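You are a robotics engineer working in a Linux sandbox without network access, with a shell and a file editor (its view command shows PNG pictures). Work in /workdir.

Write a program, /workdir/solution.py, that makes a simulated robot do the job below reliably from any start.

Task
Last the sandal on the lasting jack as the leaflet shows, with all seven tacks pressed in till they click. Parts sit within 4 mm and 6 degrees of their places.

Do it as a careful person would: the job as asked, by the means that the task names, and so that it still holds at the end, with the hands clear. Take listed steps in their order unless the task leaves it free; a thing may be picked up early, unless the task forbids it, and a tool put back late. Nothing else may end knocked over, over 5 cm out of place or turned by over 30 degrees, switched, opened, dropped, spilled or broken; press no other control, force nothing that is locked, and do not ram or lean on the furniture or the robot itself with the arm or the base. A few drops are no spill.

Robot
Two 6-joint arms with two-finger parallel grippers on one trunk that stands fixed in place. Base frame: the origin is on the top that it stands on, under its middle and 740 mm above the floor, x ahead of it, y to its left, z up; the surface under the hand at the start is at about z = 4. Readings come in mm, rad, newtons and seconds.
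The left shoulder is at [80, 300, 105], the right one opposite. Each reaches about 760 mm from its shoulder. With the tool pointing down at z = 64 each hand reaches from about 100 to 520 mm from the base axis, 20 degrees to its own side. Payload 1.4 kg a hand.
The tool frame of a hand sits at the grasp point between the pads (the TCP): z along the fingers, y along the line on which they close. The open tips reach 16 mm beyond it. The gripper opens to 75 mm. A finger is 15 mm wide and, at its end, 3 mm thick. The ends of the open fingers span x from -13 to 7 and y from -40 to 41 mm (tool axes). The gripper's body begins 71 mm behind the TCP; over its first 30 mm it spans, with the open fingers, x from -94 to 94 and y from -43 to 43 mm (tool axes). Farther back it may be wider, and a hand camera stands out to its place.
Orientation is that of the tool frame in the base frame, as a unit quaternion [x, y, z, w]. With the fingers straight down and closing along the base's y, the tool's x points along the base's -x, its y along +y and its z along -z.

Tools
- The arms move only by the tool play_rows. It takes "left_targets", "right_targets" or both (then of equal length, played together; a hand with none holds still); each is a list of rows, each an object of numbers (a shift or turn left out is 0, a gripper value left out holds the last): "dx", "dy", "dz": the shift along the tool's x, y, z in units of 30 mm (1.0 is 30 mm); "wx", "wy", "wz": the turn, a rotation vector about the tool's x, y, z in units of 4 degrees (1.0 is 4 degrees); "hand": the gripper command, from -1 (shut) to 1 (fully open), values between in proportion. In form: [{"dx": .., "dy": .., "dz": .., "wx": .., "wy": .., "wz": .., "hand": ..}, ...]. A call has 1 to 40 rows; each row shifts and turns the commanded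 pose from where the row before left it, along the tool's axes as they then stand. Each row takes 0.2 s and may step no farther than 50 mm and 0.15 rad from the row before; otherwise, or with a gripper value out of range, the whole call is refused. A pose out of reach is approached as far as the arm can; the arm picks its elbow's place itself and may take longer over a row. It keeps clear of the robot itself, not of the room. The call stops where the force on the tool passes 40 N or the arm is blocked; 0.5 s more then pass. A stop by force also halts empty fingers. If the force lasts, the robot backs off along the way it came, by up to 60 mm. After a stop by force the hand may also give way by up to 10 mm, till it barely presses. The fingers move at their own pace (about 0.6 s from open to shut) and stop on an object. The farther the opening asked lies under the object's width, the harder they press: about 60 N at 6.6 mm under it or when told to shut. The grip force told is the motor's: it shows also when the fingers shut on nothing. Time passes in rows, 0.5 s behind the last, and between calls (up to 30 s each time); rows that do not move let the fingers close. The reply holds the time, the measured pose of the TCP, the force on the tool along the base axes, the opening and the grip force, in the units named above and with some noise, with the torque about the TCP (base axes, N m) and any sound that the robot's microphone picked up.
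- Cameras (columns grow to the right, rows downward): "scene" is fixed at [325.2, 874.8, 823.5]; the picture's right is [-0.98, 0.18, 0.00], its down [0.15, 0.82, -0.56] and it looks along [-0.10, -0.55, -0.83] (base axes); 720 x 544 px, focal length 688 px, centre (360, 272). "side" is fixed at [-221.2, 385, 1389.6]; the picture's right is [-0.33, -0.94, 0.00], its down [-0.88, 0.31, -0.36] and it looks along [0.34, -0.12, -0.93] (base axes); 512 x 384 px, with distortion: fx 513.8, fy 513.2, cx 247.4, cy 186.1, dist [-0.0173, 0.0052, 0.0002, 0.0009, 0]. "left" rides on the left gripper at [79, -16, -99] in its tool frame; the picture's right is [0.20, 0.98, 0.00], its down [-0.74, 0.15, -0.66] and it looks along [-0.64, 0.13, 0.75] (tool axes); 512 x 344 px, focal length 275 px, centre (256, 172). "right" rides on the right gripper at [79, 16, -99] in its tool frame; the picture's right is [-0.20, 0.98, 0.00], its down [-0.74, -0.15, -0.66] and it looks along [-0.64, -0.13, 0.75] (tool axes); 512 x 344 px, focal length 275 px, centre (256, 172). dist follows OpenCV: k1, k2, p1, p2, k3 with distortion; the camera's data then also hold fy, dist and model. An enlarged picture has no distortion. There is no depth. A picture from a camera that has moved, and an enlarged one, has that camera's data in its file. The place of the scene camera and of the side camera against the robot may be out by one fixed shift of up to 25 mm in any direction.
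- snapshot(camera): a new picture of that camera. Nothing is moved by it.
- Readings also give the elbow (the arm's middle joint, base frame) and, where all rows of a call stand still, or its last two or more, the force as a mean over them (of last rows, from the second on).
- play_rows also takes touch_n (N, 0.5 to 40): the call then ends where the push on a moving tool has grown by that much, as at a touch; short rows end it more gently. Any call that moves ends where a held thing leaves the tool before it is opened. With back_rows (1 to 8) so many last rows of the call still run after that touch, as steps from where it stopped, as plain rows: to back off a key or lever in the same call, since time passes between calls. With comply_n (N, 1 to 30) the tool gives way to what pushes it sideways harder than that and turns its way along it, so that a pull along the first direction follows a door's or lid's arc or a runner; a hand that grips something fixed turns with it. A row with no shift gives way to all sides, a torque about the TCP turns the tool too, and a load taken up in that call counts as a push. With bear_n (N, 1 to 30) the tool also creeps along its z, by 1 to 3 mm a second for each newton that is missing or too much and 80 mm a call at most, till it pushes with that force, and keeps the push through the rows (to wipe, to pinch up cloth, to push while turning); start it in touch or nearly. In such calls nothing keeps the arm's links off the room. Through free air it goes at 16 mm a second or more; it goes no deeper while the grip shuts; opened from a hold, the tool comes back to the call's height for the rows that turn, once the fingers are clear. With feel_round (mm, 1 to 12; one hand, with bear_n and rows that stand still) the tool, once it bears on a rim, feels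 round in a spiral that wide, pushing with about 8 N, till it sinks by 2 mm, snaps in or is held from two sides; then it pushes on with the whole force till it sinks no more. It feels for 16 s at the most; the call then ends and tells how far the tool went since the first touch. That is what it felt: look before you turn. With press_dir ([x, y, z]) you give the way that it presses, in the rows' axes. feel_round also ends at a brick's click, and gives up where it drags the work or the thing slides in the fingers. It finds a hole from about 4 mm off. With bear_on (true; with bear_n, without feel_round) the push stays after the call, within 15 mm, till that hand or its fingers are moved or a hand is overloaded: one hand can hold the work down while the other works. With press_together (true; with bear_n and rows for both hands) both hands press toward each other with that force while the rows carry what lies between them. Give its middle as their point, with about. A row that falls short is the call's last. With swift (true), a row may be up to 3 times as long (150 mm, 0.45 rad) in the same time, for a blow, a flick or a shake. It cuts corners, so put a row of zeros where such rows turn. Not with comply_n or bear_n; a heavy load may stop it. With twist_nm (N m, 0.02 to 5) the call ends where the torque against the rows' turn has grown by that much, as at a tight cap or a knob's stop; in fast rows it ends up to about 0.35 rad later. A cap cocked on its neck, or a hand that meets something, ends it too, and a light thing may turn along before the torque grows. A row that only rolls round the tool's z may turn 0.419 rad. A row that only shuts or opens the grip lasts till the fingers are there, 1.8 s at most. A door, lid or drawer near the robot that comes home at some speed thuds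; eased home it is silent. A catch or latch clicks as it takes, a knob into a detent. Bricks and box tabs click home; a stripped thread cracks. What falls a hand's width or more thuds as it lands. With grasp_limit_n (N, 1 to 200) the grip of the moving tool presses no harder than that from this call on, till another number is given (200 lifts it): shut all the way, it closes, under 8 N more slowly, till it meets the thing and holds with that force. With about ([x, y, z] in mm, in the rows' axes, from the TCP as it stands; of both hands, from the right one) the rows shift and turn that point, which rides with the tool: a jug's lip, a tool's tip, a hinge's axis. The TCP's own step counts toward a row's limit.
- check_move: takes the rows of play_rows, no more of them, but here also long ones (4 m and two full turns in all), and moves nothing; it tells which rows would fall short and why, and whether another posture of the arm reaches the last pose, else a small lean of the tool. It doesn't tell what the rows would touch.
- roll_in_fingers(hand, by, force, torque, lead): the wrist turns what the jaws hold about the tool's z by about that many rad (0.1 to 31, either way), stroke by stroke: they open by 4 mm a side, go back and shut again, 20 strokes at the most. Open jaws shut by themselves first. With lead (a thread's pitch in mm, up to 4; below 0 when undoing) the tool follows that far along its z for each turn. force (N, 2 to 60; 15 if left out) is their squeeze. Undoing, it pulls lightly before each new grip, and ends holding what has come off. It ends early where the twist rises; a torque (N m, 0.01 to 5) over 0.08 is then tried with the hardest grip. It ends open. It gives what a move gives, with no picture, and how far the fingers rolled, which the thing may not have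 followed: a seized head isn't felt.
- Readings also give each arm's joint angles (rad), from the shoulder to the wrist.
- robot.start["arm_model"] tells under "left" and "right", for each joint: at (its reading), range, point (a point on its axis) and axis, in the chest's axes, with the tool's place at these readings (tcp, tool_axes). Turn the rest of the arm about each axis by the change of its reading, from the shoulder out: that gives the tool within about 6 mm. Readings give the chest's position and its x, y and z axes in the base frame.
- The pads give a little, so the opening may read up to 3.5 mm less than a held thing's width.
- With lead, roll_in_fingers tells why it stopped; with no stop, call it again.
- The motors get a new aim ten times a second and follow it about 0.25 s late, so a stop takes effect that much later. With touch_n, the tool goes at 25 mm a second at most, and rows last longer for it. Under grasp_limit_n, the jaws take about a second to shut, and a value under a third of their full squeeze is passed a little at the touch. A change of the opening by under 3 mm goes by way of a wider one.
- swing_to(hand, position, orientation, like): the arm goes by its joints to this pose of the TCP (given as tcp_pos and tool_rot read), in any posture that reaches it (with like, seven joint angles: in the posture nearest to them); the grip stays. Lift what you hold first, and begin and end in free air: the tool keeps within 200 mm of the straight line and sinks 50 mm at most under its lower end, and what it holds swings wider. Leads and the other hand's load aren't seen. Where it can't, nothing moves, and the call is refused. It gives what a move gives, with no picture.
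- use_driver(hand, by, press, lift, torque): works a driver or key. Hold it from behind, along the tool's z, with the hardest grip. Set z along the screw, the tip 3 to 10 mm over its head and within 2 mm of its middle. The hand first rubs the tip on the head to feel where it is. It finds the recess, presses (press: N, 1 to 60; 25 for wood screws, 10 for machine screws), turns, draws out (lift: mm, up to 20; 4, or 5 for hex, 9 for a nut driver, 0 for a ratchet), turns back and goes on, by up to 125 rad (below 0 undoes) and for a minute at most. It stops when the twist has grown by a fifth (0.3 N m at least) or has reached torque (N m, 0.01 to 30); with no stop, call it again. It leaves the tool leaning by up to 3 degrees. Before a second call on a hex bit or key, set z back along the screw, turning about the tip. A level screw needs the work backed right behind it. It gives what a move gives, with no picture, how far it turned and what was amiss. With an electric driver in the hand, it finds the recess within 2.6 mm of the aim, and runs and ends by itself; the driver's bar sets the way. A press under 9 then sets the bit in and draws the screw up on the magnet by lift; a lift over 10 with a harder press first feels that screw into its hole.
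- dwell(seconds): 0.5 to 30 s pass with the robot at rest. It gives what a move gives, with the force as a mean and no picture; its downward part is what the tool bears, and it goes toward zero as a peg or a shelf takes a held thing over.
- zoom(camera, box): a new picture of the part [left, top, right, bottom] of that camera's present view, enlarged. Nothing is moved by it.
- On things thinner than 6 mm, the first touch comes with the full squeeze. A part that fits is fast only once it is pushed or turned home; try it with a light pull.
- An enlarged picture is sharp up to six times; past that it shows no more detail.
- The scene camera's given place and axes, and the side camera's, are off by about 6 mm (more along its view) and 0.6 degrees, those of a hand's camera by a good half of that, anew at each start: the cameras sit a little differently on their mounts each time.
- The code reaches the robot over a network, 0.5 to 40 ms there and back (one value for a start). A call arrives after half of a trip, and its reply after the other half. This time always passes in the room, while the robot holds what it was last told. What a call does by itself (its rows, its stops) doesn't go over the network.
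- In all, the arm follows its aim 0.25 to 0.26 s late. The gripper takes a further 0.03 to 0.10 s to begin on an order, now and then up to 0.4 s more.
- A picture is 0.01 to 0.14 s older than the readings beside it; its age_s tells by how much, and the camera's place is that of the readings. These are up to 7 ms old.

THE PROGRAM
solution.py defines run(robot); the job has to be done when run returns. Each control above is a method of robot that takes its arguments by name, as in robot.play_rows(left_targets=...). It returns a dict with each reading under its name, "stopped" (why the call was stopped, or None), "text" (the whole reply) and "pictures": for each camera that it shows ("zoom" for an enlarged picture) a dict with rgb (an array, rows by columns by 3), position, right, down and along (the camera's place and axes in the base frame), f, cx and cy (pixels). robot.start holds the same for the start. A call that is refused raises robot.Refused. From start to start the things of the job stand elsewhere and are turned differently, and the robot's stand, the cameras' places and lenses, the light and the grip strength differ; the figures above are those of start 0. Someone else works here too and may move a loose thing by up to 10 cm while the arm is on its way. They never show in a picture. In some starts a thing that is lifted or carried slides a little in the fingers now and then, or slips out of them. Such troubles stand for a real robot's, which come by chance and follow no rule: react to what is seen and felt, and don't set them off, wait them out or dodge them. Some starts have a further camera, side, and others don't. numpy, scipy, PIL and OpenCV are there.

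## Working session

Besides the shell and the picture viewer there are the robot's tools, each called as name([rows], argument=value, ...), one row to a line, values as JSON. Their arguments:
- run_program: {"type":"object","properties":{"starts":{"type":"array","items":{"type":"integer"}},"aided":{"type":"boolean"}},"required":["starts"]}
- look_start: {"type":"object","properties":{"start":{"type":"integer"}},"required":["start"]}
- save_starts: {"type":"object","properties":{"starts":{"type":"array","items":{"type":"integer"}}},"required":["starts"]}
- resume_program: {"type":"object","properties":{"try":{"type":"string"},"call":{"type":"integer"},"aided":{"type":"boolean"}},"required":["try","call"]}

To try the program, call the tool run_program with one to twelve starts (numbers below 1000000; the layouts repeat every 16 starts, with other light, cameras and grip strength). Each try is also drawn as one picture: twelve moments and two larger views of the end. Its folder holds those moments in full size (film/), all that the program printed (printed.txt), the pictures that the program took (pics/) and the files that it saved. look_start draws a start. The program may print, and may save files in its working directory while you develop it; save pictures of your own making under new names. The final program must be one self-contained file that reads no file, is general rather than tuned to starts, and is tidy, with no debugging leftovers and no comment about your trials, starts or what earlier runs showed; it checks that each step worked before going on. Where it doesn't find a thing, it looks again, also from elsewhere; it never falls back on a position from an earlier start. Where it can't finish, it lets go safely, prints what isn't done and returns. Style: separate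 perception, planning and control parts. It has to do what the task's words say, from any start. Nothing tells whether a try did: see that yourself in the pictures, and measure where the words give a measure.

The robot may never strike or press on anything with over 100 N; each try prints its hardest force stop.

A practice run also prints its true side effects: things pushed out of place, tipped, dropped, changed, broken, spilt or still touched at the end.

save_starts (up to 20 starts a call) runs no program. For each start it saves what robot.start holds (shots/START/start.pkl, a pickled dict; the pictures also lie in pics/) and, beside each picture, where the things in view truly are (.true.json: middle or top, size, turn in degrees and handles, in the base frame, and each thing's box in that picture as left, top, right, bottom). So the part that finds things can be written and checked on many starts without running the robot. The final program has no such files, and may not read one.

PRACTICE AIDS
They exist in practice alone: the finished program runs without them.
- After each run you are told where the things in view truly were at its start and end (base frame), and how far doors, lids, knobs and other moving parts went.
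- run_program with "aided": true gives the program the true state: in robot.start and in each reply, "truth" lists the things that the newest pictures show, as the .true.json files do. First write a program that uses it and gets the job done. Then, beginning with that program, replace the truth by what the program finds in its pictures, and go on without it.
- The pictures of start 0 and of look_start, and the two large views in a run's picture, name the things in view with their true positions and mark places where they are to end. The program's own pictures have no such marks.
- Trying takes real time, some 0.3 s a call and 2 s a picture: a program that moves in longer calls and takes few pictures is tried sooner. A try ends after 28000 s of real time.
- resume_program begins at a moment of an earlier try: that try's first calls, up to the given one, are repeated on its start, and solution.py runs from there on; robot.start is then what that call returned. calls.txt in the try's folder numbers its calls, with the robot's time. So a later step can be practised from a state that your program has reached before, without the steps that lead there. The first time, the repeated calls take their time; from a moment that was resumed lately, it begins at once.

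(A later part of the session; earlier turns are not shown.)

```bash
cd /workdir; for s in 18 19 22; do echo "== $s"; grep -h "STEP\|TROUBLE\|TEXT\|LAY\|ASIDE\|HAND\|PICK\|GAVE\|LOST" runs/044_start$s/log.txt | cut -c1-150 | head -40; done
```

```text
== 18
  36   56s cpu 14| STEP last None 1
  47  109s cpu 32| STEP last None 2
  47  109s cpu 35| PICK last left width 51.7 open 75.0 cost 0.00+0.41 [-0.02 -0.7  -0.71]
  80  155s cpu 37| STEP insole None 1
  81  161s cpu 37| PICK insole right width 53.3 open 75.0 cost 0.00+0.29 [ 0.06  0.49 -0.87]
 112  197s cpu 39| STEP insole None 2
 113  201s cpu 39| PICK insole right width 52.2 open 75.0 cost 0.00+2.18 [ 0.02  0.5  -0.87]
 134  225s cpu 40| TROUBLE the place for the insole is not where it was
 139  233s cpu 41| STEP insole None 3
 146  245s cpu 41| TROUBLE the place for the insole is not where it was
 147  245s cpu 41| SET ASIDE insole
 147  245s cpu 42| TROUBLE there is no room to lay the insole down
 148  245s cpu 42| SET ASIDE insole
 148  245s cpu 42| TROUBLE there is no room to lay the insole down
 149  245s cpu 42| SET ASIDE insole
 149  245s cpu 42| TROUBLE there is no room to lay the insole down
 150  245s cpu 42| SET ASIDE insole
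 150  245s cpu 42| TROUBLE there is no room to lay the insole down
 151  245s cpu 42| SET ASIDE insole
 151  245s cpu 42| TROUBLE there is no room to lay the insole down
 152  245s cpu 42| SET ASIDE insole
 152  245s cpu 42| TROUBLE there is no room to lay the insole down
 153  245s cpu 42| SET ASIDE insole
 153  245s cpu 42| TROUBLE there is no room to lay the insole down
 154  245s cpu 42| SET ASIDE insole
 154  245s cpu 42| TROUBLE there is no room to lay the insole down
 154  245s cpu 42| GAVE UP there is no room to lay the insole down
 155  245s cpu 42| SET ASIDE insole
== 19
  36   56s cpu 17| STEP last None 1
  47  114s cpu 30| STEP last None 2
  47  114s cpu 46| SET ASIDE tack
  47  114s cpu 46| PICK tack right width 11.9 open 23.9 cost 0.68+0.22 [ 0.67  0.07 -0.74]
  57  147s cpu 47| LAY tack [171.84 -57.82   5.93]
  65  159s cpu 56| SET ASIDE tack
  66  174s cpu 56| PICK tack left width 11.9 open 35.9 cost 0.19+1.25 [ 0.56  0.02 -0.83]
  72  185s cpu 57| TROUBLE the tack is not where it was
  72  185s cpu 57| STEP last None 3
  72  185s cpu 66| SET ASIDE tack
  72  185s cpu 66| PICK tack left width 11.9 open 35.9 cost 0.21+1.25 [ 0.56  0.02 -0.82]
  78  202s cpu 67| TROUBLE the tack is not where it was
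  78  202s cpu 67| STEP last None 4
  78  202s cpu 74| SET ASIDE tack
  78  202s cpu 75| PICK tack left width 11.9 open 35.9 cost 0.18+1.25 [ 0.55  0.03 -0.83]
  84  220s cpu 75| TROUBLE the tack is not where it was
  84  220s cpu 75| STEP last None 5
  84  220s cpu 86| SET ASIDE tack
  84  220s cpu 87| PICK tack left width 11.9 open 35.9 cost 0.20+1.25 [ 0.56  0.03 -0.83]
  90  242s cpu 88| TROUBLE the tack is not where it was
  90  242s cpu 88| STEP last None 6
  90  242s cpu 99| SET ASIDE tack
  90  242s cpu100| PICK tack left width 11.9 open 35.9 cost 0.20+1.25 [ 0.57  0.03 -0.82]
  96  262s cpu101| TROUBLE the tack is not where it was
  96  262s cpu101| STEP last None 7
  96  262s cpu110| SET ASIDE tack
  96  262s cpu111| PICK tack left width 11.9 open 35.9 cost 0.19+1.25 [ 0.55  0.03 -0.83]
 102  281s cpu111| TROUBLE the tack is not where it was
 102  281s cpu111| STEP last None 8
 102  281s cpu120| SET ASIDE tack
 102  281s cpu121| PICK tack left width 11.9 open 35.9 cost 0.18+1.25 [ 0.55  0.03 -0.83]
 108  302s cpu122| TROUBLE the tack is not where it was
 108  302s cpu122| STEP last None 9
 108  302s cpu137| SET ASIDE tack
 108  302s cpu137| PICK tack left width 11.9 open 35.9 cost 0.21+1.25 [ 0.56  0.04 -0.82]
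 114  328s cpu139| TROUBLE the tack is not where it was
 114  328s cpu139| GAVE UP the tack is not where it was
== 22
  36   56s cpu 15| STEP last None 1
  42   90s cpu 30| STEP last None 2
  42   90s cpu 32| SET ASIDE vamp strap
  42   90s cpu 32| SET ASIDE toe band
  42   90s cpu 33| PICK toe band right width 22.0 open 46.0 cost 0.00+0.00 [ 0.1   0.2  -0.98]
  50  119s cpu 33| LAY toe band [ 173.32 -151.02   32.71]
  61  136s cpu 35| PICK vamp strap right width 1.8 open 25.8 cost 0.39+0.00 [-0.09  0.01 -1.  ]
  67  148s cpu 36| TROUBLE the vamp strap is not where it was
  67  148s cpu 36| STEP last None 3
  67  148s cpu 49| SET ASIDE shank
  68  168s cpu 50| PICK shank left width 16.0 open 23.0 cost 1.43+1.12 [-0.02 -0.42 -0.91]
  78  183s cpu 51| LAY shank [ 169.07 -151.02    1.55]
  85  194s cpu 53| SET ASIDE tack
  86  202s cpu 53| PICK tack right width 11.9 open 35.9 cost 0.18+0.22 [ 0.66  0.17 -0.73]
  94  214s cpu 54| LAY tack [154.14 -18.51   5.93]
 104  229s cpu 54| PICK last left width 52.1 open 75.0 cost 0.00+0.22 [ 0.02 -0.5  -0.87]
 134  268s cpu 56| STEP insole None 1
 135  272s cpu 57| PICK insole left width 53.3 open 75.0 cost 0.00+0.29 [ 0.07 -0.5  -0.86]
 167  305s cpu 59| STEP shank None 1
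 173  317s cpu 60| PICK shank left width 16.0 open 40.0 cost 0.76+0.00 [-0.05 -0.07 -1.  ]
 189  334s cpu 61| TROUBLE the left hand is held up
 196  350s cpu 61| STEP shank None 2
 198  352s cpu 62| PICK shank left width 16.0 open 40.0 cost 0.72+0.00 [-0.04 -0.07 -1.  ]
 206  387s cpu 85| PICK shank left width 16.0 open 40.0 cost 1.07+5.30 [-0.08 -0.09 -0.99]
 234  418s cpu 87| TROUBLE the shank is not held as it should be
 238  430s cpu 87| STEP shank None 3
 240  454s cpu115| TROUBLE no hand can get at the shank
 244  467s cpu115| STEP shank None 4
 244  467s cpu130| TROUBLE no hand can get at the shank
 248  487s cpu130| STEP shank None 5
 248  487s cpu150| TROUBLE no hand can get at the shank
 252  510s cpu150| STEP shank None 6
 252  510s cpu164| TROUBLE no hand can get at the shank
 256  528s cpu164| STEP shank None 7
 256  528s cpu187| TROUBLE no hand can get at the shank
 260  554s cpu187| STEP shank None 8
 260  554s cpu204| TROUBLE no hand can get at the shank
 264  577s cpu205| STEP shank None 9
 264  577s cpu220| TROUBLE no hand can get at the shank
 268  596s cpu221| GAVE UP no hand can get at the shank
```

View /workdir/runs/044_start18/film.png

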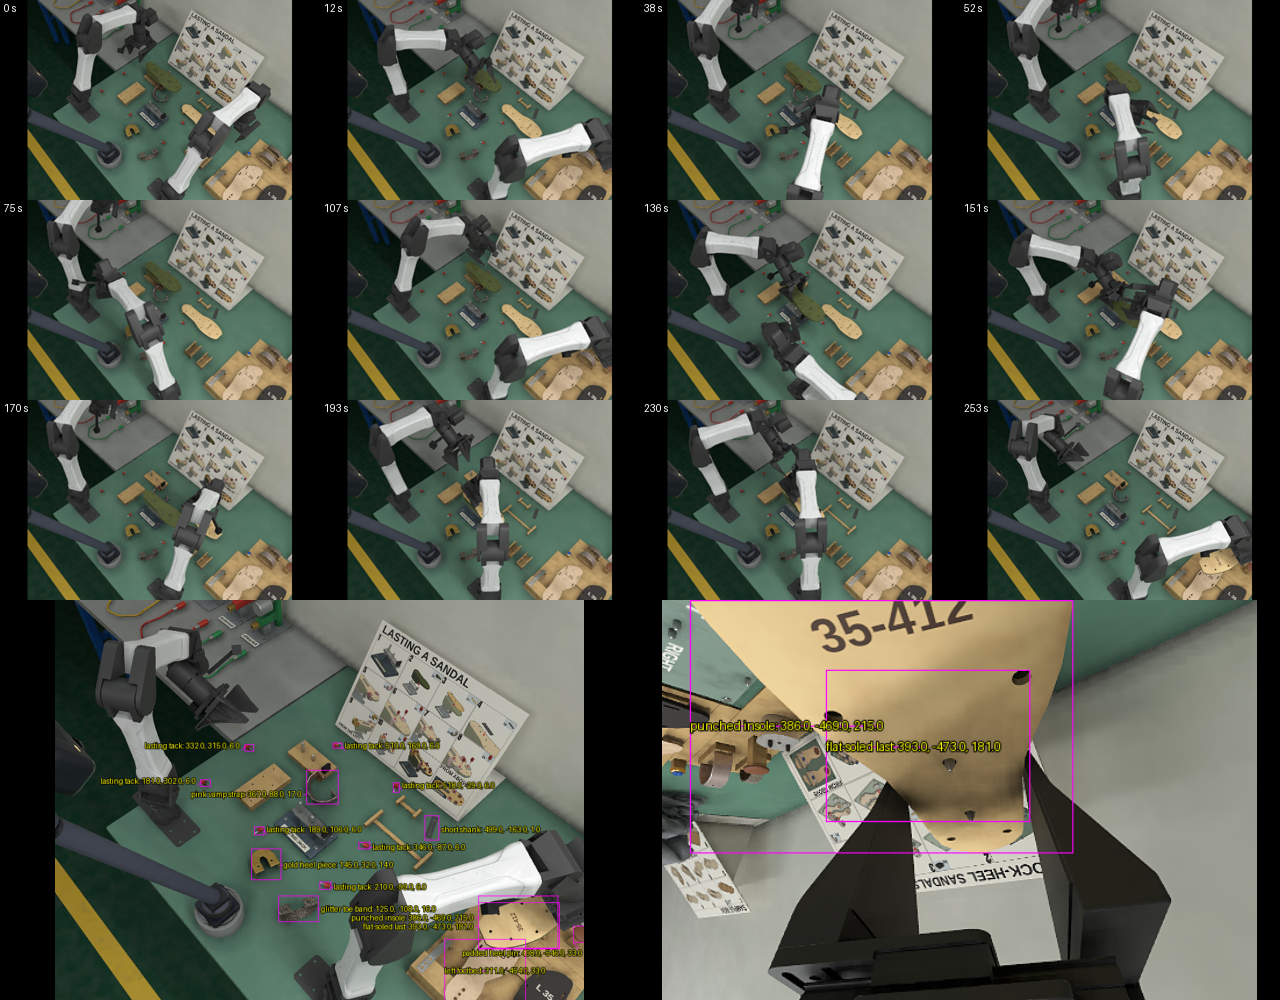

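```bash
cd /workdir && cat lg; sed -n '/STEP insole None 1/,/STEP insole None 3/p' runs/044_start18/log.txt | grep -v "settle\|blind" | cut -c1-220
```

```text
#!/bin/bash
d=$(ls -d /workdir/runs/${1:-[0-9]}* | tail -1); echo $d
cat $d/log.txt | sed 's/ cpu *[0-9]*|/|/; s/  */ /g; s/\[ /[/g; s/ \]/]/g; s/\.0\([] ,]\)/\1/g; s/\.\([] ]\)/\1/g' | cut -c1-${W:-200} | grep -v "^ File\|^ [a-z~^]\|${X:-settle\|found \|blind\|touch }" | tail -n ${2:-50}
  80  155s cpu 37| STEP insole None 1
  81  161s cpu 37| PICK insole right width 53.3 open 75.0 cost 0.00+0.29 [ 0.06  0.49 -0.87]
  83  167s cpu 37|   refit insole 0.93 0.13 [-0.8  1.4 -2.4] [-1.3 -1.3 -1.2] [-0.7  0.6  0.1]
  85  168s cpu 37|   refit insole 0.88 0.28 [ 0.2 -0.7  0.9] [ 0.7 -0.1  0.5] [-2.  -0.2  0.2]
  88  173s cpu 37|   shut insole 53.5 21.2 for 53.3 [ 0.6 -0.1  1. ] [-0.3 -0.4  0.7]
  90  175s cpu 37|   in hand insole 0.83 0.2 [ 0.1  0.2 -0.3] [-0.3  0.   0.2]
  90  175s cpu 37| CHECKPOINT insole held
  91  178s cpu 38|   watch 12 0.89 [[-0.3, -0.9, 0.4], [-0.6, -0.2, 0.8]] own 1.5
  96  186s cpu 38|   measured 3 0.84 1.17 | 0.73 1.30 base [-2.9 -2.2 -1.9] [-1.   0.4  0. ] held [-0.3  0.7  0.5] [ 1.4 -0.2 -0.8] [-2.4, 1.8, -0.9]
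 104  191s cpu 38|   measured 5 0.83 1.62 | 0.76 2.04 base [ 0.   0.3 -0. ] [-0.5 -0.1 -0.1] held [ 0.2 -0.3 -0.2] [-0.5  0.   0.3] [-2.4, 1.7, -1.0]
 104  191s cpu 38|   lined up [[-0.3, 0.3, 0.4], [-0.3, 0.2, 0.3]]
 105  193s cpu 38|   short [[-0.1, -0.2, 0.4], [-0.1, -0.3, 0.3]] [-0.   0.1 -0.2] [1.5 1.3 0.1]
 107  193s cpu 38|   measured 2 0.68 0.56 | 0.77 0.72 base [0.4 1.  2.4] [ 0.   0.2 -0. ] held [-0.3 -0.2  0.3] [-0.5  0.2  0.3] [-0.7, -0.4, -4.6]
 107  193s cpu 38|   threaded [[-1.0, -1.0, -2.3], [-1.0, -1.1, -2.1]]
 112  197s cpu 39|   inspected 0.82 0.99 | 0.90 0.90 [0.5 0.1 0.1] [-0.1  0.2 -0.1]
 112  197s cpu 39|   verdict 0.5363083664433143 2.63136767519154
 112  197s cpu 39| CHECKPOINT after step
 112  197s cpu 39| STEP insole None 2
 113  201s cpu 39| PICK insole right width 52.2 open 75.0 cost 0.00+2.18 [ 0.02  0.5  -0.87]
 115  202s cpu 39|   refit insole 0.96 0.13 [-0.5  1.6 -0.1] [-1.6 -0.6 -0. ] [0.1 0.1 0. ]
 117  203s cpu 39|   refit insole 0.88 0.24 [ 0.1  0.  -0.1] [-0.  -0.2 -0.1] [-0.2 -0.   0.1]
 121  208s cpu 39|   touch 4.0 5.5 [0.2 0.9 0.5]
 122  209s cpu 39|   touch 6.0 6.7 [1.3 1.2 2. ]
 123  210s cpu 39|   touch 8.0 8.3 [0.5 0.9 0.5]
 124  210s cpu 39|   touch 10.0 10.0 [ 1.1  1.1 -0.1]
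 125  212s cpu 39|   touch 12.0 14.2 [-0.9  0.4 -1. ]
 126  213s cpu 39|   shut insole 54.5 22.0 for 52.2 [ 6.3 -0.3 12. ] [-0.6 -0.3  0. ]
 128  215s cpu 39|   in hand insole 0.53 0.2 [ 4.3 -0.   1.9] [2.2 5.7 0.9]
 128  215s cpu 39| CHECKPOINT insole held
 129  216s cpu 39|   watch 13 0.88 [[-0.3, -0.9, 0.4], [-0.7, 0.2, 0.7]] own 1.5
 134  225s cpu 40|   measured 3 0.34 1.08 | 0.63 1.28 base [-0.6 -3.8  4. ] [-3.1 -1.1 -0.7] held [-1.2  0.4  3.1] [-1.1 -2.5  1.1] [-1.4, 1.4, -1.6]
 134  225s cpu 40|   measured 3 0.27 1.05 | 0.64 1.28 base [-2.1 -3.5  7.7] [-1.6  2.1 -1.9] held [-1.1  0.3  3. ] [-1.4 -2.4  1.2] [-0.8, 1.4, -1.3]
 134  225s cpu 40| TROUBLE the place for the insole is not where it was
 134  225s cpu 40| CHECKPOINT after step
 135  225s cpu 40|   in hand insole 0.94 0.16 [-1.9 -0.2 -1.9] [-2.7  2.5 -0.5]
 139  233s cpu 41|   audit 0.53 [ 0.4 -1.9 -1.9] [-1.7 -1.4  0.6]
 139  233s cpu 41| STEP insole None 3
```

```bash
cd /workdir && for s in 20 27 30; do echo "== $s"; grep -h "STEP\|TROUBLE\|TEXT\|LAY\|ASIDE\|HAND\|GAVE\|LOST\|verdict\|audit" runs/044_start$s/log.txt | cut -c1-130 | head -70; done
```

```text
== 20
  36   56s cpu 14| STEP last None 1
  39   78s cpu 25| STEP last None 2
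  39   78s cpu 40| SET ASIDE tack
  47  115s cpu 41| LAY tack [ 165.71 -137.23    5.93]
  56  125s cpu 51| SET ASIDE tack
  66  149s cpu 55| LAY tack [503.58 365.82   5.93]
  73  161s cpu 67| SET ASIDE tack
  85  190s cpu 70| LAY tack [118.74  18.42   5.93]
  97  200s cpu 70| SET ASIDE tack
 110  222s cpu 72| LAY tack [156.57 236.02   5.93]
 112  227s cpu 72| TEXT ['heard: thud', 'stopped in row 17 (right hand): the held thing left the tool; the commanded pose is now t
 112  227s cpu 72| TROUBLE the right arm was stopped: stopped in row 17 (right hand): the held thing left the tool; the commanded 
 112  227s cpu 72| LOST tack
 112  227s cpu 72| STEP last None 3
 112  227s cpu 84| SET ASIDE tack
 123  250s cpu 85| LAY tack [156.57 236.02   5.93]
 185  321s cpu 89|   verdict 0.512683032555961 1.6081798586496916
 185  321s cpu 89| STEP insole None 1
 217  363s cpu 92|   verdict 3.42127754879142 7.612216306888458
 217  363s cpu 92| STEP insole None 2
 245  395s cpu 94|   verdict 0.5348700796531239 0.9831949998520244
 245  395s cpu 94| STEP shank None 1
 276  434s cpu 96|   verdict 0.8554076417200642 0.9990060725946233
 276  434s cpu 96| STEP vamp strap None 1
 276  434s cpu 96|   verdict [219.3 129.4]
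 285  456s cpu 98| HAND OVER vamp strap [276.27 -39.98 268.4 ]
 314  498s cpu101|   verdict [69.7  0.6]
 314  498s cpu101| STEP vamp strap None 2
 314  498s cpu101|   verdict [69.7  0.6]
 314  498s cpu101|   verdict [69.7  0.6]
 338  530s cpu104|   verdict [1.5 1.2]
 338  530s cpu104| STEP vamp strap (140, -27) 1
 377  580s cpu112| TEXT ['stops so far: 1', 'stopped in row 6 (left hand): the arm was blocked; the commanded pose is now the meas
 378  581s cpu112| TEXT ['stops so far: 1']
 379  583s cpu112| TEXT ['stops so far: 1']
 380  583s cpu112| TEXT ['stops so far: 1']
 381  584s cpu112| TEXT ['stops so far: 1']
 382  585s cpu112| TEXT ['stops so far: 1']
 383  586s cpu112| TEXT ['stops so far: 1']
 386  587s cpu113| TEXT ['stops so far: 1']
 387  588s cpu113| TEXT ['stops so far: 1']
 388  589s cpu113| TEXT ['stops so far: 1']
 389  589s cpu113| TEXT ['stops so far: 1']
 392  591s cpu113| TEXT ['stops so far: 1']
 393  592s cpu113| TEXT ['stops so far: 1']
 394  592s cpu113| TEXT ['stops so far: 1']
 395  593s cpu113| TEXT ['stops so far: 1']
 398  595s cpu114| TEXT ['stops so far: 1']
 399  595s cpu114| TEXT ['stops so far: 1']
 400  596s cpu114| TEXT ['stops so far: 1']
 401  597s cpu114| TEXT ['stops so far: 1']
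 402  599s cpu114| TEXT ['stops so far: 1']
 403  600s cpu114| TEXT ['stops so far: 1']
 404  602s cpu114| TEXT ['stops so far: 1']
 405  602s cpu114| TROUBLE the left arm may not go so near the robot
 406  604s cpu114| TEXT ['stops so far: 1']
 408  608s cpu114| TEXT ['stops so far: 1']
 410  611s cpu114| TEXT ['stops so far: 1']
 411  611s cpu114|   audit 0.83 [-2.5 -2.1  1.9] [ 0.1 -0.1  0.4]
 411  611s cpu114|   audit insole 0.89 1.07 0.78 [0.3 0.5 0.1] [ 0.4  0.2 -0.2]
 411  611s cpu114|   audit vamp strap 0.95 1.2 0.37 [-0.4  0.2 -0.5] [ 0.4 -0.5  0.1]
 411  611s cpu114|   audit shank 0.97 0.84 0.24 [-0.5 -0.7 -1.3] [ 0.1  0.  -0.2]
 411  611s cpu114| STEP vamp strap (140, -27) 2
 412  616s cpu115| TEXT ['stops so far: 1']
 413  618s cpu115| TEXT ['stops so far: 1']
 414  622s cpu115| TEXT ['stops so far: 1']
 417  624s cpu115| TEXT ['stops so far: 1']
 418  625s cpu115| TEXT ['stops so far: 1']
 419  626s cpu115| TEXT ['stops so far: 1']
 420  626s cpu115| TEXT ['stops so far: 1']
== 27
  36   55s cpu 16| STEP last None 1
  49  110s cpu 37| STEP last None 2
  49  110s cpu 43| SET ASIDE vamp strap
  60  136s cpu 44| LAY vamp strap [126.81  83.57  12.  ]
  67  147s cpu 52| SET ASIDE tack
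  77  175s cpu 53| LAY tack [ 163.38 -194.77    5.93]
  89  185s cpu 66| SET ASIDE tack
  98  207s cpu 67| LAY tack [ 118.96 -134.01    5.93]
 142  264s cpu 69|   verdict 0.5710971850759681 1.8651651292161944
 142  264s cpu 69| STEP insole None 1
 216  347s cpu 74|   verdict 0.7418220060842482 1.9805515783201653
 216  347s cpu 74| STEP shank None 1
 229  369s cpu 76| LAY shank [525.82 250.65   1.55]
 268  416s cpu 79|   verdict 0.4992255050439238 1.097548890603992
 268  416s cpu 79| STEP vamp strap None 1
 268  416s cpu 79|   verdict [217.4 164.1]
 277  434s cpu 82| HAND OVER vamp strap [298.01 -67.04 242.09]
 307  477s cpu 85|   verdict [66.2  1.5]
 307  477s cpu 85| STEP vamp strap None 2
 307  477s cpu 85|   verdict [66.2  1.5]
 307  477s cpu 85|   verdict [66.2  1.5]
 337  526s cpu 86| TROUBLE the vamp strap does not slide home
 342  533s cpu 87|   audit 0.22 [-3.5  5.   5.4] [ 0.1  3.  -4.6]
 342  533s cpu 87| TROUBLE the last is not where it was
 346  538s cpu 87|   audit 0.2 [0.7 2.1 8.4] [-1.1  1.3 -2.2]
 346  538s cpu 87| TROUBLE the last is not where it was
 350  542s cpu 87|   audit 0.15 [-4.4  2.8  3.2] [-0.8  1.7 -3.5]
 350  542s cpu 87| TROUBLE the last is not where it was
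 354  546s cpu 87|   audit 0.25 [-1.6 14.2 -3.8] [-2.  -0.8 -8.1]
 354  546s cpu 87| TROUBLE the last is not where it was
 358  550s cpu 88|   audit 0.17 [-1.   7.9  9.7] [-0.8  2.9 -5.2]
 358  550s cpu 88| TROUBLE the last is not where it was
 362  555s cpu 88|   audit 0.18 [0.7 9.6 0.1] [-1.2 -0.7 -5.2]
 362  555s cpu 88| TROUBLE the last is not where it was
 366  560s cpu 88|   audit 0.18 [-1.9  5.7 11.3] [-1.7  3.8 -4.2]
 366  560s cpu 88| TROUBLE the last is not where it was
 370  565s cpu 88|   audit 0.2 [-0.9 12.3 -1.7] [ 0.7  1.4 -6.1]
 370  565s cpu 88| TROUBLE the last is not where it was
 374  569s cpu 89|   audit 0.19 [-3.5 -2.2  3.9] [2.  0.5 0.5]
 374  569s cpu 89| TROUBLE the last is not where it was
 374  569s cpu 89| GAVE UP the last is not where it was
== 30
  36   55s cpu 16| STEP last None 1
  76  182s cpu 46| STEP last None 2
  76  182s cpu 49| SET ASIDE toe band
  84  196s cpu 49| LAY toe band [179.86 -96.02  32.71]
 126  254s cpu 52|   verdict 1.2410161909873203 2.330088661244247
 126  254s cpu 52| STEP insole None 1
 162  295s cpu 54|   verdict 0.8288609715032438 0.1761125231030345
 162  295s cpu 54| STEP shank None 1
```

```bash
cd /workdir && cat src/d2_transfer.py
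```

```text
# ======================================================================
# Planning: which hand takes a thing how, and where it changes its hold
# ======================================================================

class Thing:
    def __init__(self, part, T, placed=False):
        self.part, self.pose, self.placed = part, T, placed
        self.missed = []    # the poses of the grasps that have failed on it

    @property
    def middle(self):
        return self.part.middle(self.pose)

    @property
    def lowest(self):
        return apply(self.pose, self.part.corners)[:, 2].min()

    @property
    def cloud(self):
        return apply(self.pose, self.part.cloud)

    @property
    def light(self):
        """Whether a finger may brush it."""
        return not self.placed and self.part is not LAST

    def lies_on(self, other):
        """Whether it lies on a larger thing, or leans on it."""
        points, under = self.cloud[::3], other.cloud
        away, nearest = cKDTree(under).query(points, distance_upper_bound=4)
        near = np.isfinite(away)
        raised = self.middle[2] > other.lowest or self.part in (VAMP, BAND)
        return self.part.radius < other.part.radius and raised and near.any() and (points[near, 2] - under[nearest[near], 2]).max() > 0


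class Scene:
    """What is known of the bench."""

    def __init__(self, arms):
        self.arms, self.jack, self.things = arms, None, []
        self.trunk = robot_shape(arms)
        self.robot = [(self.trunk.surface(9), 5.0)]

    def thing(self, part):
        return next((t for t in self.things if t.part is part), None)

    def loose(self, part):
        return [t for t in self.things if t.part is part and not t.placed]

    def tack_at(self, hole):
        to_last = inv(self.thing(LAST).pose)
        return next((t for t in self.things if t.part is TACK and t.placed and np.linalg.norm((to_last @ t.pose)[:2, 3] - hole) < 5), None)

    def with_only(self, things):
        scene = copy.copy(self)
        scene.things = list(things)
        return scene

    def assembly(self, without=()):
        """The last with all that is on it, as one shape in the last's frame."""
        last = self.thing(LAST)
        return joined([t.part.mesh.moved(inv(last.pose) @ t.pose) for t in self.things if t.placed and t not in without])

    def base_for(self, thing):
        """The shape that a thing is put on, and its pose."""
        return (JACK, self.jack) if thing.part is LAST else (self.assembly([thing]), self.thing(LAST).pose)

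    def move_assembly(self, T):
        change = T @ inv(self.thing(LAST).pose)
        for thing in self.things:
            if thing.placed:
                thing.pose = change @ thing.pose

    def missing(self, part):
        return (sum(map(len, HOLES.values())) if part is TACK else 1) - sum(t.part is part for t in self.things)

    def find(self, part, views, count, rejected, everywhere=False, on_sole=False):
        """Fits for parts that are not yet known. Grey parts are told from grey furniture only when asked."""
        ignored = [(LEAFLET, self.jack)] + [(NEXT_TABLES, self.jack)] * (part is not LAST)
        if part in GREY_PARTS and not everywhere:
            ignored += [(JACK, self.jack), (self.trunk, pose())]
        return find_parts(part, views, self.jack, [(t.part, t.pose) for t in self.lying()], count, ignored, rejected, on_sole)

    def blockers(self, thing):
        """The posed shapes that may hide some of a thing."""
        near = [t for t in self.lying([thing]) if np.linalg.norm(t.middle - thing.middle) < t.part.radius + thing.part.radius + 20]
        return [(BENCH, self.jack)] + [(t.part.mesh, t.pose) for t in near]

    def footprints(self):
        furniture = [apply(self.jack, points) for points, _ in furniture_clouds()[:3]]
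        return np.concatenate(furniture + [self.robot[0][0]] + [t.cloud for t in self.lying()])

    def lying(self, without=()):
        held = [arm.held for arm in self.arms]
        return [t for t in self.things if t not in without and t not in held]

    def hard_clouds(self, without=(), close=False):
        """What a hand must not touch. Unless it works close to the sandal, it gives that a wide berth."""
        things = [(t.cloud, 2.0 if not t.placed else 0.4 if close else 9.0) for t in self.lying(without) if not t.light]
        return self.robot + [(apply(self.jack, points), slack) for points, slack in furniture_clouds()] + things

    def soft_clouds(self, without=()):
        return [(t.cloud, 1.0) for t in self.lying(without) if t.light]

    def around(self, arm, without=()):
        """All that this arm must keep clear of on its way."""
        other = arm.partner
        clouds = arm_clouds(other, other.q, other.opening)
        if other.held and other.held not in without:
            clouds.append((other.held.cloud, 1.0))
        if self.jack is None:
            unknown = box([0, 1], [-700, 700], [0, 500]).moved(pose([490, 0, 0], rot(Y * 30 * DEG)))
            return Obstacles(clouds + self.robot + [(unknown.surface(25), 10.0)], floor=100.0)
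        return Obstacles(clouds + self.hard_clouds(without) + self.soft_clouds(without))


@functools.lru_cache(None)
def part_obstacles(part):
    return Obstacles([(part.cloud, 0.0)], floor=-1e4)


@functools.lru_cache(None)
def usable_grasps(part):
    """The grasps in which the closing fingers meet only what they are to hold, centred on it and with its true width."""
    grasps = []
    for grasp in part.grasps:
        x, y, z = apply(inv(grasp.pose), part.cloud).T
        rear, front, inner = (np.interp(-z, -FINGER_SECTIONS[:, 0], FINGER_SECTIONS[:, k]) for k in (1, 2, 3))
        between = (z < FINGERTIP) & (x > rear) & (x < front) & (np.abs(y) < grasp.width / 2 + 14)
        if between.any():
            low, high = (y + inner)[between].min(), (y - inner)[between].max()
            if high - low < min(grasp.width * 1.3 + 4, OPEN - 10):
                extra = min(abs(high - low - grasp.width) * 0.1, 0.6)
                grasps.append(grasp._replace(pose=grasp.pose @ pose(Y * (low + high) / 2), width=high - low, cost=grasp.cost + extra))
    return grasps


def rough_costs(arm, poses, grasps, floor=0.0):
    """For each pose of a part and each grasp: a cost from the joints' ranges and the floor alone, or infinity."""
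    tools = poses[..., None, :, :] @ np.array([g.pose for g in grasps])
    tips = tip_height(tools, np.array([g.width + 8 for g in grasps])) + [2.5 * g.touching for g in grasps]
    body = (tools[..., 2, :3] @ arm.balls[:, :3].T + tools[..., 2, 3:] - arm.balls[:, 3]).min(-1) - 3
    costs, free = np.full(tips.shape, np.inf), np.minimum(tips, body) > floor
    margin = arm.margin(arm.kin.inverse(tools[free]))
    costs[free] = np.where(margin > LEAST_MARGIN, 4 * np.maximum(0.3 - margin, 0), np.inf)
    return costs


Work = collections.namedtuple("Work", "arm grasp way direction opening cost")
Work.__doc__ = """How a hand works at a site.

The held part goes along the way (poses, from free air to where it rests); the empty hand comes in
along the direction, or leaves against it, with this opening.
"""
BACKINGS = np.array([0, 4, 9, 16, 28, 45.0])


def present_hold(arm):
    return Work(arm, arm.grasp._replace(pose=inv(arm.in_hand), cost=0), None, None, None, 0)


class Site:
    """Where a part lies or is to go: the ways there, of which the least number of poses must be passed."""

    def __init__(self, part, ways, hard, soft=None, least=None, spares=(24, 12), grasps=None):
        self.part, self.ways, self.hard, self.soft, self.spares = part, ways, hard, soft, spares
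        self.least = least or len(ways[0])
        self.grasps = usable_grasps(part) if grasps is None else grasps
        self.known, self.rough = {}, {}

    def eased(self, by):
        return Site(self.part, self.ways, self.hard.eased(by), self.soft, self.least, self.spares, self.grasps)

    def rough_costs(self, arm, grasps):
        ends = np.array([[way[0], way[self.least - 1]] for way in self.ways])
        return rough_costs(arm, ends, grasps, self.hard.floor).max(1)

    def bounds(self, arm):
        """For each of the grasps, the least that it can cost."""
        if arm not in self.rough:
            self.rough[arm] = self.rough_costs(arm, self.grasps)
        return self.rough[arm].min(0)

    def best(self, arm, k):
        if (arm, k) not in self.known:
            self.bounds(arm)
            self.known[arm, k] = self.work(arm, self.grasps[k], self.rough[arm][:, k])
        return self.known[arm, k]

    def all(self, arms):
        works = [self.best(arm, k) for arm in arms for k in np.flatnonzero(np.isfinite(self.bounds(arm)))]
        return sorted(filter(None, works), key=lambda work: work.cost + work.grasp.cost)

    def least_cost(self, arms):
        least = np.inf
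        for bound, a, k in sorted((bound + self.grasps[k].cost, a, k) for a, arm in enumerate(arms) for k, bound in enumerate(self.bounds(arm))):
            work = bound < least and self.best(arms[a], k)
            least = min(least, work.cost + work.grasp.cost) if work else least
        return least

    def work(self, arm, grasp, rough=None):
        """The cheapest way to work here with one grasp, or None."""
        rough = self.rough_costs(arm, [grasp])[:, 0] if rough is None else rough
        best = None
        for k in np.argsort(rough, kind="stable"):
            if rough[k] >= (best.cost - 0.3 if best else np.inf):
                break
            found = self.along(arm, grasp, self.ways[k], rough[k])
            best = found if found and (not best or found.cost < best.cost) else best
        return best

    def along(self, arm, grasp, way, cost):
        tools = shifted(way @ grasp.pose, -2.5 * grasp.touching * way[:, :3, :3] @ grasp.approach)
        q = arm.kin.inverse(tools)
        count = np.cumprod(arm.margin(q) > LEAST_MARGIN).sum()
        if count < self.least:
            return None
        count = np.cumprod(posture_room(arm, q[:count], grasp.width, self.hard) > 0).sum()
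        for n in range(count, self.least - 1, -1):
            found = self.way_in(arm, grasp, way[n - 1], tools[n - 1])
            if found:
                short = 0.02 * np.linalg.norm(way[n - 1, :3, 3] - way[-1, :3, 3])
                return Work(arm, grasp, way[:n], found[1], found[2], cost + short + found[0])
        return None

    def way_in(self, arm, grasp, T, tool):
        """The cost, direction and opening with which the empty hand best gets to the tool pose."""
        directions, best = [T[:3, :3] @ grasp.approach], None
        directions += [d for d in (tool[:3, 2], -Z) if np.dot(d, directions[0]) < 0.99 and np.dot(d, tool[:3, 2]) > 0.3]
        for (k, direction), spare in itertools.product(enumerate(directions), self.spares):
            opening = min(OPEN, grasp.width + spare)
            cost = 0.1 * k + 0.5 * self.spares.index(spare)
            if best and best[0] <= cost:
                continue
            tools = shifted(tool, -BACKINGS[:, None] * direction)
            q = arm.kin.inverse(tools)
            if arm.margin(q).min() < LEAST_MARGIN:
                continue
            own = part_obstacles(self.part).hand_room(inv(T) @ tools, opening, arm.balls).min()
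            room = posture_room(arm, q, opening, self.hard) if own > 0.8 else [-1]
            if min(room) < 0 or room[-1] < 5:
                continue
            guard = guarded_room(arm.kin, q[0], opening)
            if guard < -25:
                continue
            cost += 0.3 * max(3.5 - own, 0) + 0.15 * max(3 - min(room), 0) + 0.1 * max(12 - guard, 0)
            if self.soft:
                brush = min(self.soft.hand_room(tools, opening, arm.balls).min(), self.soft.finger_room(tool, grasp.width))
                cost += 0.3 * max(2.5 - brush, 0) + 4 * (brush < -0.5) + max(-brush, 0) * 0.5
            if not best or cost < best[0]:
                best = cost, direction, opening
        return best


def lifted(T, heights):
    return shifted(T, np.outer(heights, Z))


def pick_site(scene, thing):
    """The ways to take a thing up. Where none leaves the usual room around the hand, less will do."""
    part, lowest = thing.part, thing.lowest
    floor = lowest if part.radius < 60 or lowest < 6 else 0.0
    clouds, soft = ([(points[points[:, 2] > floor + 2.5], slack) for points, slack in clouds]
                    for clouds in (scene.hard_clouds([thing], close=lowest > 70), scene.soft_clouds([thing])))
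    hard, soft = Obstacles(clouds, floor - 0.01), Obstacles(soft, -1e4)
    up = [lifted(thing.pose, (45, 25, 10, 0))]
    aside = [shifted(thing.pose, [70 * d + 30 * Z, 50 * d + 12 * Z, 20 * d + 8 * Z, 0 * Z]) for d in compass(12)]

    def passable(way):
        return not scrapes(part, [blend(a, b, share) for a, b in zip(way[:2], way[1:]) for share in (0, 0.3, 0.6, 1)], hard)

    covered_over = not (part is LAST and thing.pose[2, 2] > 0.98) and scrapes(part, lifted(thing.pose, np.arange(20, 55, 5)), hard, -3)
    for less, sideways in itertools.product((0, 1.7, 3.4, 5), (True,) if covered_over else (False, True)):
        ways = list(filter(passable, aside)) or up if sideways else up
        grasps = [g._replace(cost=g.cost + less + 1.5 * sum(np.less(gap(g.pose, bad), (8, 0.4)).all() for bad in thing.missed))
                  for g in usable_grasps(part)]
        hard = Obstacles([(points, max(slack - less, -1)) for points, slack in clouds], floor - 0.01) if less else hard
        turns = part.turns[::2] if sideways and part is TACK else part.turns
        site = Site(part, [way @ turn for way in ways for turn in turns], hard, soft, spares=(24, 12, 7), grasps=grasps)
        if np.isfinite(site.least_cost(scene.arms)):
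            break
    return site


def push_site(scene, tack):
    return Site(TACK, (tack.pose @ TACK.turns)[:, None], Obstacles(scene.hard_clouds([tack], close=True)), None, 1, (0,), pushing_grasps())


def pick_cost(scene, thing):
    return pick_site(scene, thing).least_cost(scene.arms)


def under_the_work(scene, thing):
    """Whether the sandal on the jack would keep the hands from a thing that lies near."""
    if np.linalg.norm(thing.middle - apply(scene.jack @ LAST_ON_JACK, LAST.centre)) > 200 + thing.part.radius:
        return False
    alone, later = scene.with_only([thing]), scene.with_only([thing])
    for part, place in PLACES.items():
        later.things.append(Thing(part, scene.jack @ LAST_ON_JACK @ place, placed=True))
    return pick_cost(later, thing) > max(pick_cost(alone, thing) + 1.5, 3)


def hindrance(scene, thing, spared):
    """A loose thing, not one of the spared, that lies on a thing or keeps the hands from it."""
    cost = pick_cost(scene, thing)
    for other in scene.lying([thing, *spared]):
        if other.placed or np.linalg.norm(other.middle - thing.middle) > other.part.radius + thing.part.radius + 40:
            continue
        if other.lies_on(thing) and np.isfinite(pick_cost(scene, other)):
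< truncated lines 312-350 >
...hing.pose[None], 1), (way, 2))]


def plan_direct(arms, source, goal):
    """The cheapest grasp that works at both sites: (cost, the work at the source, the work at the goal), or None."""
    own = np.array([g.cost for g in source.grasps])
    bounds = np.array([source.bounds(arm) + goal.bounds(arm) + own + arm.parked * 0.2 for arm in arms])
    best = None
    for a, k in zip(*np.unravel_index(np.argsort(bounds, None), bounds.shape)):
        if bounds[a, k] >= (best[0] - 0.4 if best else np.inf):
            break
        take = source.best(arms[a], k)
        put = take and goal.best(arms[a], k)
        if put and (not best or take.cost + put.cost + own[k] < best[0]):
            best = take.cost + put.cost + own[k], take, put
    return best


def free_spots(scene, thing, count=7):
    """Places on the bench with room for the thing and for fingers around it, and a cost for each."""
    mounted = apply(scene.jack @ LAST_ON_JACK, LAST.sketch)
    points = np.concatenate([p for p, _ in scene.hard_clouds([thing]) + scene.soft_clouds([thing])] + [mounted])
    tree = cKDTree(points[points[:, 2] < 150][::2, :2], balanced_tree=False)
    grid = apply(scene.jack, [(x, y, 0) for x in range(-280, 340, 12) for y in range(-230, 250, 12)]) * [1, 1, 0]
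    room = tree.query(grid[:, :2])[0]
    spare = np.minimum(room, thing.part.radius + 55) - 0.8 * thing.part.radius
    edge = -np.abs(apply(inv(scene.jack), grid)[:, 0] - 20).clip(min=250) + 250
    score, spots = spare + edge - np.linalg.norm(grid - [260, 0, 0], axis=1) * 0.04 - 200 * (grid[:, 0] < 110), []
    while len(spots) < count and score.max() > -10:
        k = score.argmax()
        if spare[k] > 8:
            spots.append((grid[k], max(50 - spare[k], 0) * 0.03))
        score[np.linalg.norm(grid - grid[k], axis=1) < 70] = -np.inf
    return spots


def costs_of(works, poses, floor=-0.01):
    """For each pose of the part and each work's arm and grasp: a rough cost, with what the work itself costs."""
    costs = np.zeros((len(poses), len(works)))
    for arm in {work.arm for work in works}:
        own = [k for k, work in enumerate(works) if work.arm is arm]
        costs[:, own] = rough_costs(arm, poses, [works[k].grasp for k in own], floor)
    return costs + [work.cost + work.grasp.cost for work in works]


def plan_relay(scene, thing, holds, finals, drop=0.0):
    """Where to lay the thing down for a new hold: (cost, the first hold, the work of laying it down), or None.

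    With no final holds given, any free place will do. The fingertips may meet the bench so much earlier than the thing.
    """
    part, spots = thing.part, free_spots(scene, thing)
    rests = part.rests[:1] if part in (LAST, TACK) else part.rests[:3]
    choices = [(pose(spot, rot(Z * yaw * DEG)) @ rest, cost) for spot, cost in spots for rest in rests for yaw in range(0, 360, 20)]
    if not choices:
        return None
    poses, extra = np.array([c[0] for c in choices]), np.array([c[1] for c in choices])
    first, second = costs_of(holds, poses, -0.01 - drop), costs_of(finals, poses) if finals else np.zeros((len(poses), 1))
    total = first.min(1) + second.min(1) + extra
    hard, soft = Obstacles(scene.hard_clouds([thing]), -0.01), Obstacles(scene.soft_clouds([thing]), -1e4)
    best = None

    def cheapest(site, works, costs):
        for k in np.argsort(costs)[:4]:
            found = np.isfinite(costs[k]) and site.work(works[k].arm, works[k].grasp)
            if found:
                return works[k].cost + works[k].grasp.cost + found.cost, works[k], found
        return None

    for n in np.argsort(total)[:70]:
        if total[n] >= (best[0] - 0.8 if best else np.inf):
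            break
        if part.radius > 60 and any(scrapes(part, lifted(poses[n], [4]), near, 3.5) for near in (hard, soft)):
            continue
        site = Site(part, [lifted(poses[n], (45, 25, 10, 0))], hard, soft)
        again = cheapest(site, finals, second[n]) if finals else (0,)
        down = again and cheapest(site.eased(drop), holds, first[n])
        if down and (not best or down[0] + again[0] + extra[n] < best[0]):
            best = down[0] + again[0] + extra[n], down[1], down[2]
    return best


def plan_laying_down(scene, arm):
    """The work of laying what a hand holds on any free place, or None."""
    plans = (plan_relay(scene, arm.held, [present_hold(arm)], None, drop) for drop in (0, 3.5, 8, 16))
    return next((plan[2] for plan in plans if plan), None)


def plan_retreat(scene, arm, direction):
    """The pose to which an open hand draws back: against the direction, unless another way has more room."""
    obstacles, choices = Obstacles(scene.hard_clouds(close=True) + scene.soft_clouds()), []
    for k, (share, way) in enumerate(itertools.product((1, 0.6), (direction, arm.pose[:3, 2], -Z))):
        tools = shifted(arm.pose, -share * BACKINGS[:, None] * way)
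        q = arm.kin.inverse(tools)
        if arm.margin(q[1:]).min() > 0:
            room = posture_room(arm, q, arm.opening, obstacles)
            lack = np.minimum(room[0] + 0.1 * share * BACKINGS, 2.5) - room
            choices.append((max(lack.max(), 1) + 0.1 * k + 1.0 * (way is not direction), tools[-1]))
    return min(choices, key=lambda choice: choice[0], default=(0, arm.pose))[1]


def handover_site(scene, part, T, giver, q, grasp, fixed):
    clouds = arm_clouds(giver, q, grasp.width + 12)
    return Site(part, [T[None]], Obstacles(fixed + clouds), spares=(22, 12))


def plan_handover(scene, thing, holds, finals):
    """Where to hold the thing up for the other hand: (cost, the first hold, the thing's pose), or None."""
    part, rng = thing.part, np.random.default_rng(scene.arms[0].stand)
    turns = Rotation.random(1500, random_state=rng).as_matrix()
    middles = rng.uniform([250, -70, 210], [400, 70, 330], (len(turns), 3))
    poses = np.array([pose(middle - R @ part.centre, R) for middle, R in zip(middles, turns)])
    first, second = costs_of(holds, poses), costs_of(finals, poses)
    pairs = []
    for a, b in itertools.product(range(len(holds)), range(len(finals))):
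        costs = first[:, a] + second[:, b]
        if holds[a].arm is not finals[b].arm and np.isfinite(costs.min()):
            pairs.append((costs.min(), a, b, costs))

    @functools.lru_cache(None)
    def giving(a):
        return Obstacles(hand_clouds(holds[a].arm, holds[a].grasp.pose, holds[a].grasp.width + 12), -1e4)

    fixed = scene.hard_clouds([thing])
    around = Obstacles(fixed + scene.soft_clouds([thing]))
    for _, a, b, costs in sorted(pairs, key=lambda pair: pair[0])[:600]:
        hold, final = holds[a], finals[b]
        if giving(a).hand_room(final.grasp.pose[None], final.grasp.width + 12, final.arm.balls)[0] < 2:
            continue
        for n in np.argsort(costs)[:3]:
            tool = poses[n] @ hold.grasp.pose
            q = hold.arm.kin.inverse(np.array([tool, shifted(tool, -40 * tool[:3, 2])]))
            if not np.isfinite(costs[n]) or hold.arm.margin(q).min() < LEAST_MARGIN:
                continue
            if posture_room(hold.arm, q, hold.grasp.width, around, apply(inv(hold.grasp.pose), part.sketch)).min() < 15:
                continue
            if handover_site(scene, part, poses[n], hold.arm, q[0], hold.grasp, fixed).work(final.arm, final.grasp):
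                return costs[n], hold, poses[n]
    return None


def thinned(works, count=36):
    """The cheapest works, and an even choice of the others."""
    return works if len(works) <= count else works[:8] + works[8::math.ceil((len(works) - 8) / (count - 8))]


def plan_change_of_hold(scene, thing, holds, goal):
    """How to get from one of the holds to one that works at the goal: (cost, hold, work of laying down or pose to hold up)."""
    holds, finals = thinned(holds), thinned(goal.all(scene.arms))
    if not holds or not finals:
        return None
    relay = plan_relay(scene, thing, holds, finals, 3.0 * (thing not in scene.lying()))
    if relay and relay[0] < 7 or thing.part in (TACK, SHANK_PART):
        return relay
    handover = plan_handover(scene, thing, holds, finals)
    return handover if handover and (not relay or handover[0] + 3 < relay[0]) else relay


def plan_pick(scene, thing, goal):
    """How best to take up a thing that is to go to the goal, be it with a change of hold on the way, or only aside."""
    source = pick_site(scene, thing)
    if goal is None:
        holds = thinned(source.all(scene.arms))
        relay = holds and plan_relay(scene, thing, holds, None)
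        return relay[1] if relay else None
    direct = plan_direct(scene.arms, source, goal)
    if direct and direct[0] < 5:
        return direct[1]
    holds = source.all(scene.arms)
    change = plan_change_of_hold(scene, thing, holds, goal)
    if direct and (not change or direct[0] < change[0] + 3):
        return direct[1]
    return change[1] if change else next(iter(holds), None)


def sightlines(arm, middle, outward, distance, rng):
    """The postures in which the camera looks past the fingers at a place, from these directions and distances."""
    def frames(z, y):
        x = unit(np.cross(y, z))
        return np.stack([x, np.cross(z, x), z], -1)

    aim = unit(np.c_[rng.uniform([-0.3, -0.36], [0.3, -0.28], (len(outward), 2)), np.ones(len(outward))])
    cameras = shifted(np.eye(4), middle + outward * distance[:, None])
    cameras[:, :3, :3] = frames(-outward, rng.normal(size=outward.shape)) @ np.swapaxes(frames(aim, Y), 1, 2)
    return arm.kin.inverse(cameras @ inv(arm.calibration.mount()))


def plan_view(scene, arms, middle, radius, earlier=()):
    """An arm and a posture from which its camera sees a place well, and from another side than in earlier views."""
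    rng, count, choices = np.random.default_rng(sum(arm.stand for arm in arms)), 1500, []
    sight = Obstacles([(points[np.linalg.norm(points - middle, axis=1) > radius + 6], 0) for points, _ in scene.hard_clouds()], -1e4)
    for arm in arms:
        outward = unit(rng.normal(size=(count, 3)) * [0.55, 0.55, 0] + Z)
        distance = 170 + 1.4 * radius + rng.uniform(0, 150, count)
        q = sightlines(arm, middle, outward, distance, rng)
        cost = joint_span(q, arm.q) / 500 + distance / 200 + 3 * (1 - outward[:, 2]) + arm.parked * 0.7
        for view in earlier:
            cost += 4 * np.maximum(0.6 - np.linalg.norm(outward - unit(view.pose[:3, 3] - middle), axis=1), 0)
        good = np.flatnonzero(arm.margin(q) > 0.12)
        good = good[np.argsort(cost[good])[:120]]
        rays = middle + outward[good, None] * np.arange(10, 170, 7)[:, None]
        cost[good] += 3 * (sight.ball_room(rays, 0.0).min(1) < min(radius / 2 + 4, 15))
        choices += [(cost[k], arm, q[k]) for k in good]
    around = Obstacles(scene.hard_clouds() + scene.soft_clouds())
    for _, arm, q in sorted(choices, key=lambda choice: choice[0]):
        if posture_room(arm, q[None], OPEN, around)[0] > 14:
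            return arm, q
    return None


def watch_posts(scene, arm, middle, postures, load):
    """Postures, each with a cost, from which an arm can watch a place while the other one works in these postures."""
    rng, count, worker = np.random.default_rng(arm.stand), 6000, arm.partner
    outward = unit(np.c_[rng.normal(size=(count, 2)), 0.1 + np.abs(rng.normal(size=count))])
    distance = rng.uniform(230, 430, count)
    q = sightlines(arm, middle, outward, distance, rng)
    cost = joint_span(q, arm.q) / 900 + distance / 400
    good = np.flatnonzero(arm.margin(q) > 0.12)
    rays = middle + outward[good, None] * distance[good, None, None] * np.linspace(0.1, 1, 16)[:, None]
    apart = np.linalg.norm(rays[:, :, None] - link_balls(worker, postures[0])[0], axis=3) - LINK_RADII
    good = good[apart.min((1, 2), initial=AMPLE) > 15]
    busy = [(points, slack + 20) for posture in postures for points, slack in arm_clouds(worker, posture, worker.opening)]
    busy += [(carried(worker.kin.forward(postures), load).reshape(-1, 3), 25.0)]
    obstacles, chosen = Obstacles(scene.hard_clouds() + scene.soft_clouds() + busy), []
    for k in good[np.argsort(cost[good])]:
        if len(chosen) < 20 and (outward[chosen] @ outward[k] < 0.965).all() and posture_room(arm, q[k][None], OPEN, obstacles)[0] > 14:
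            chosen.append(k)
    return [(q[k], cost[k]) for k in chosen]


def insight(view, shapes, focus, blockers):
    """How much a view tells of where two posed shapes lie against each other near the focus (3 by 3, 1 / mm^2)."""
    scatter = 0.2 ** 2 * np.eye(2)
    for mesh, T in shapes:
        outline = Outline(mesh, T, view, shapes + blockers, 1.5)
        away = cKDTree(focus).query(apply(T, outline.points))[0]
        weights = 1.5 * outline.depth / view.f / (1 + (away / 25) ** 2) * 250 / np.maximum(outline.depth, 150)
        weights *= mesh is not TACK.mesh or outline.points[:, 2] < -0.5      # only its pin tells where a tack's tip is
        scatter += np.linalg.inv((outline.normals.T * weights) @ outline.normals + 1e-3 * np.eye(2))
    sight = unit(focus.mean(0) - view.pose[:3, 3])
    across = view.pose[:3, :2] - np.outer(sight, sight @ view.pose[:3, :2])
    return across @ np.linalg.inv(scatter) @ across.T


def plan_watch(scene, arm, base, focus, tools, along):
    """One or two postures from which an arm measures what the other one holds against a posed shape.

    The holder goes through these tool poses, and is watched from the last posture at the second of them.
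    Errors along one direction matter less.
    """
    worker, mesh = arm.partner, arm.partner.held.part.mesh
    postures = worker.kin.inverse(tools)
    posts = watch_posts(scene, arm, focus.mean(0), postures, apply(worker.in_hand, worker.held.part.sketch))
    posts += [(arm.q, -0.5)] * (not arm.parked)

    def told(view, k):
        hand = worker.hand._replace(tool=tools[k])
        view.hand, view.beside = (hand, None) if view.hand.name == worker.name else (view.hand, hand)
        return insight(view, [base, (mesh, tools[k] @ worker.in_hand)], focus, [(LEAFLET, scene.jack)])

    def error(information):
        return math.sqrt(np.trace((np.eye(3) - 0.75 * np.outer(along, along)) @ np.linalg.inv(information)))

    own = [told(worker.viewpoint(postures[k]), k) for k in (0, 1)]
    seen = [[told(arm.viewpoint(q), k) for k in (0, 1)] for q, _ in posts]

    def cost(order):
        first, then = own[0] + sum(seen[k][0] for k in order), own[1] + seen[order[-1]][1]
        return error(first + then + np.eye(3) / 16) + 0.3 * error(then + np.eye(3)) + sum(0.03 * (1 + posts[k][1]) for k in order)

    orders = [order for count in (1, 2) for order in itertools.permutations(range(len(posts)), count)]
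    best = min(orders, key=cost, default=())
    say("  watch", len(posts), round(cost(best), 2), [(base[1][:3, :3].T @ unit(arm.viewpoint(posts[k][0]).pose[:3, 3] - focus.mean(0))).round(1).tolist() for k in best], "own", round(error(own[1] + np.eye(3)), 2))  #D
    return [posts[k][0] for k in best]
```

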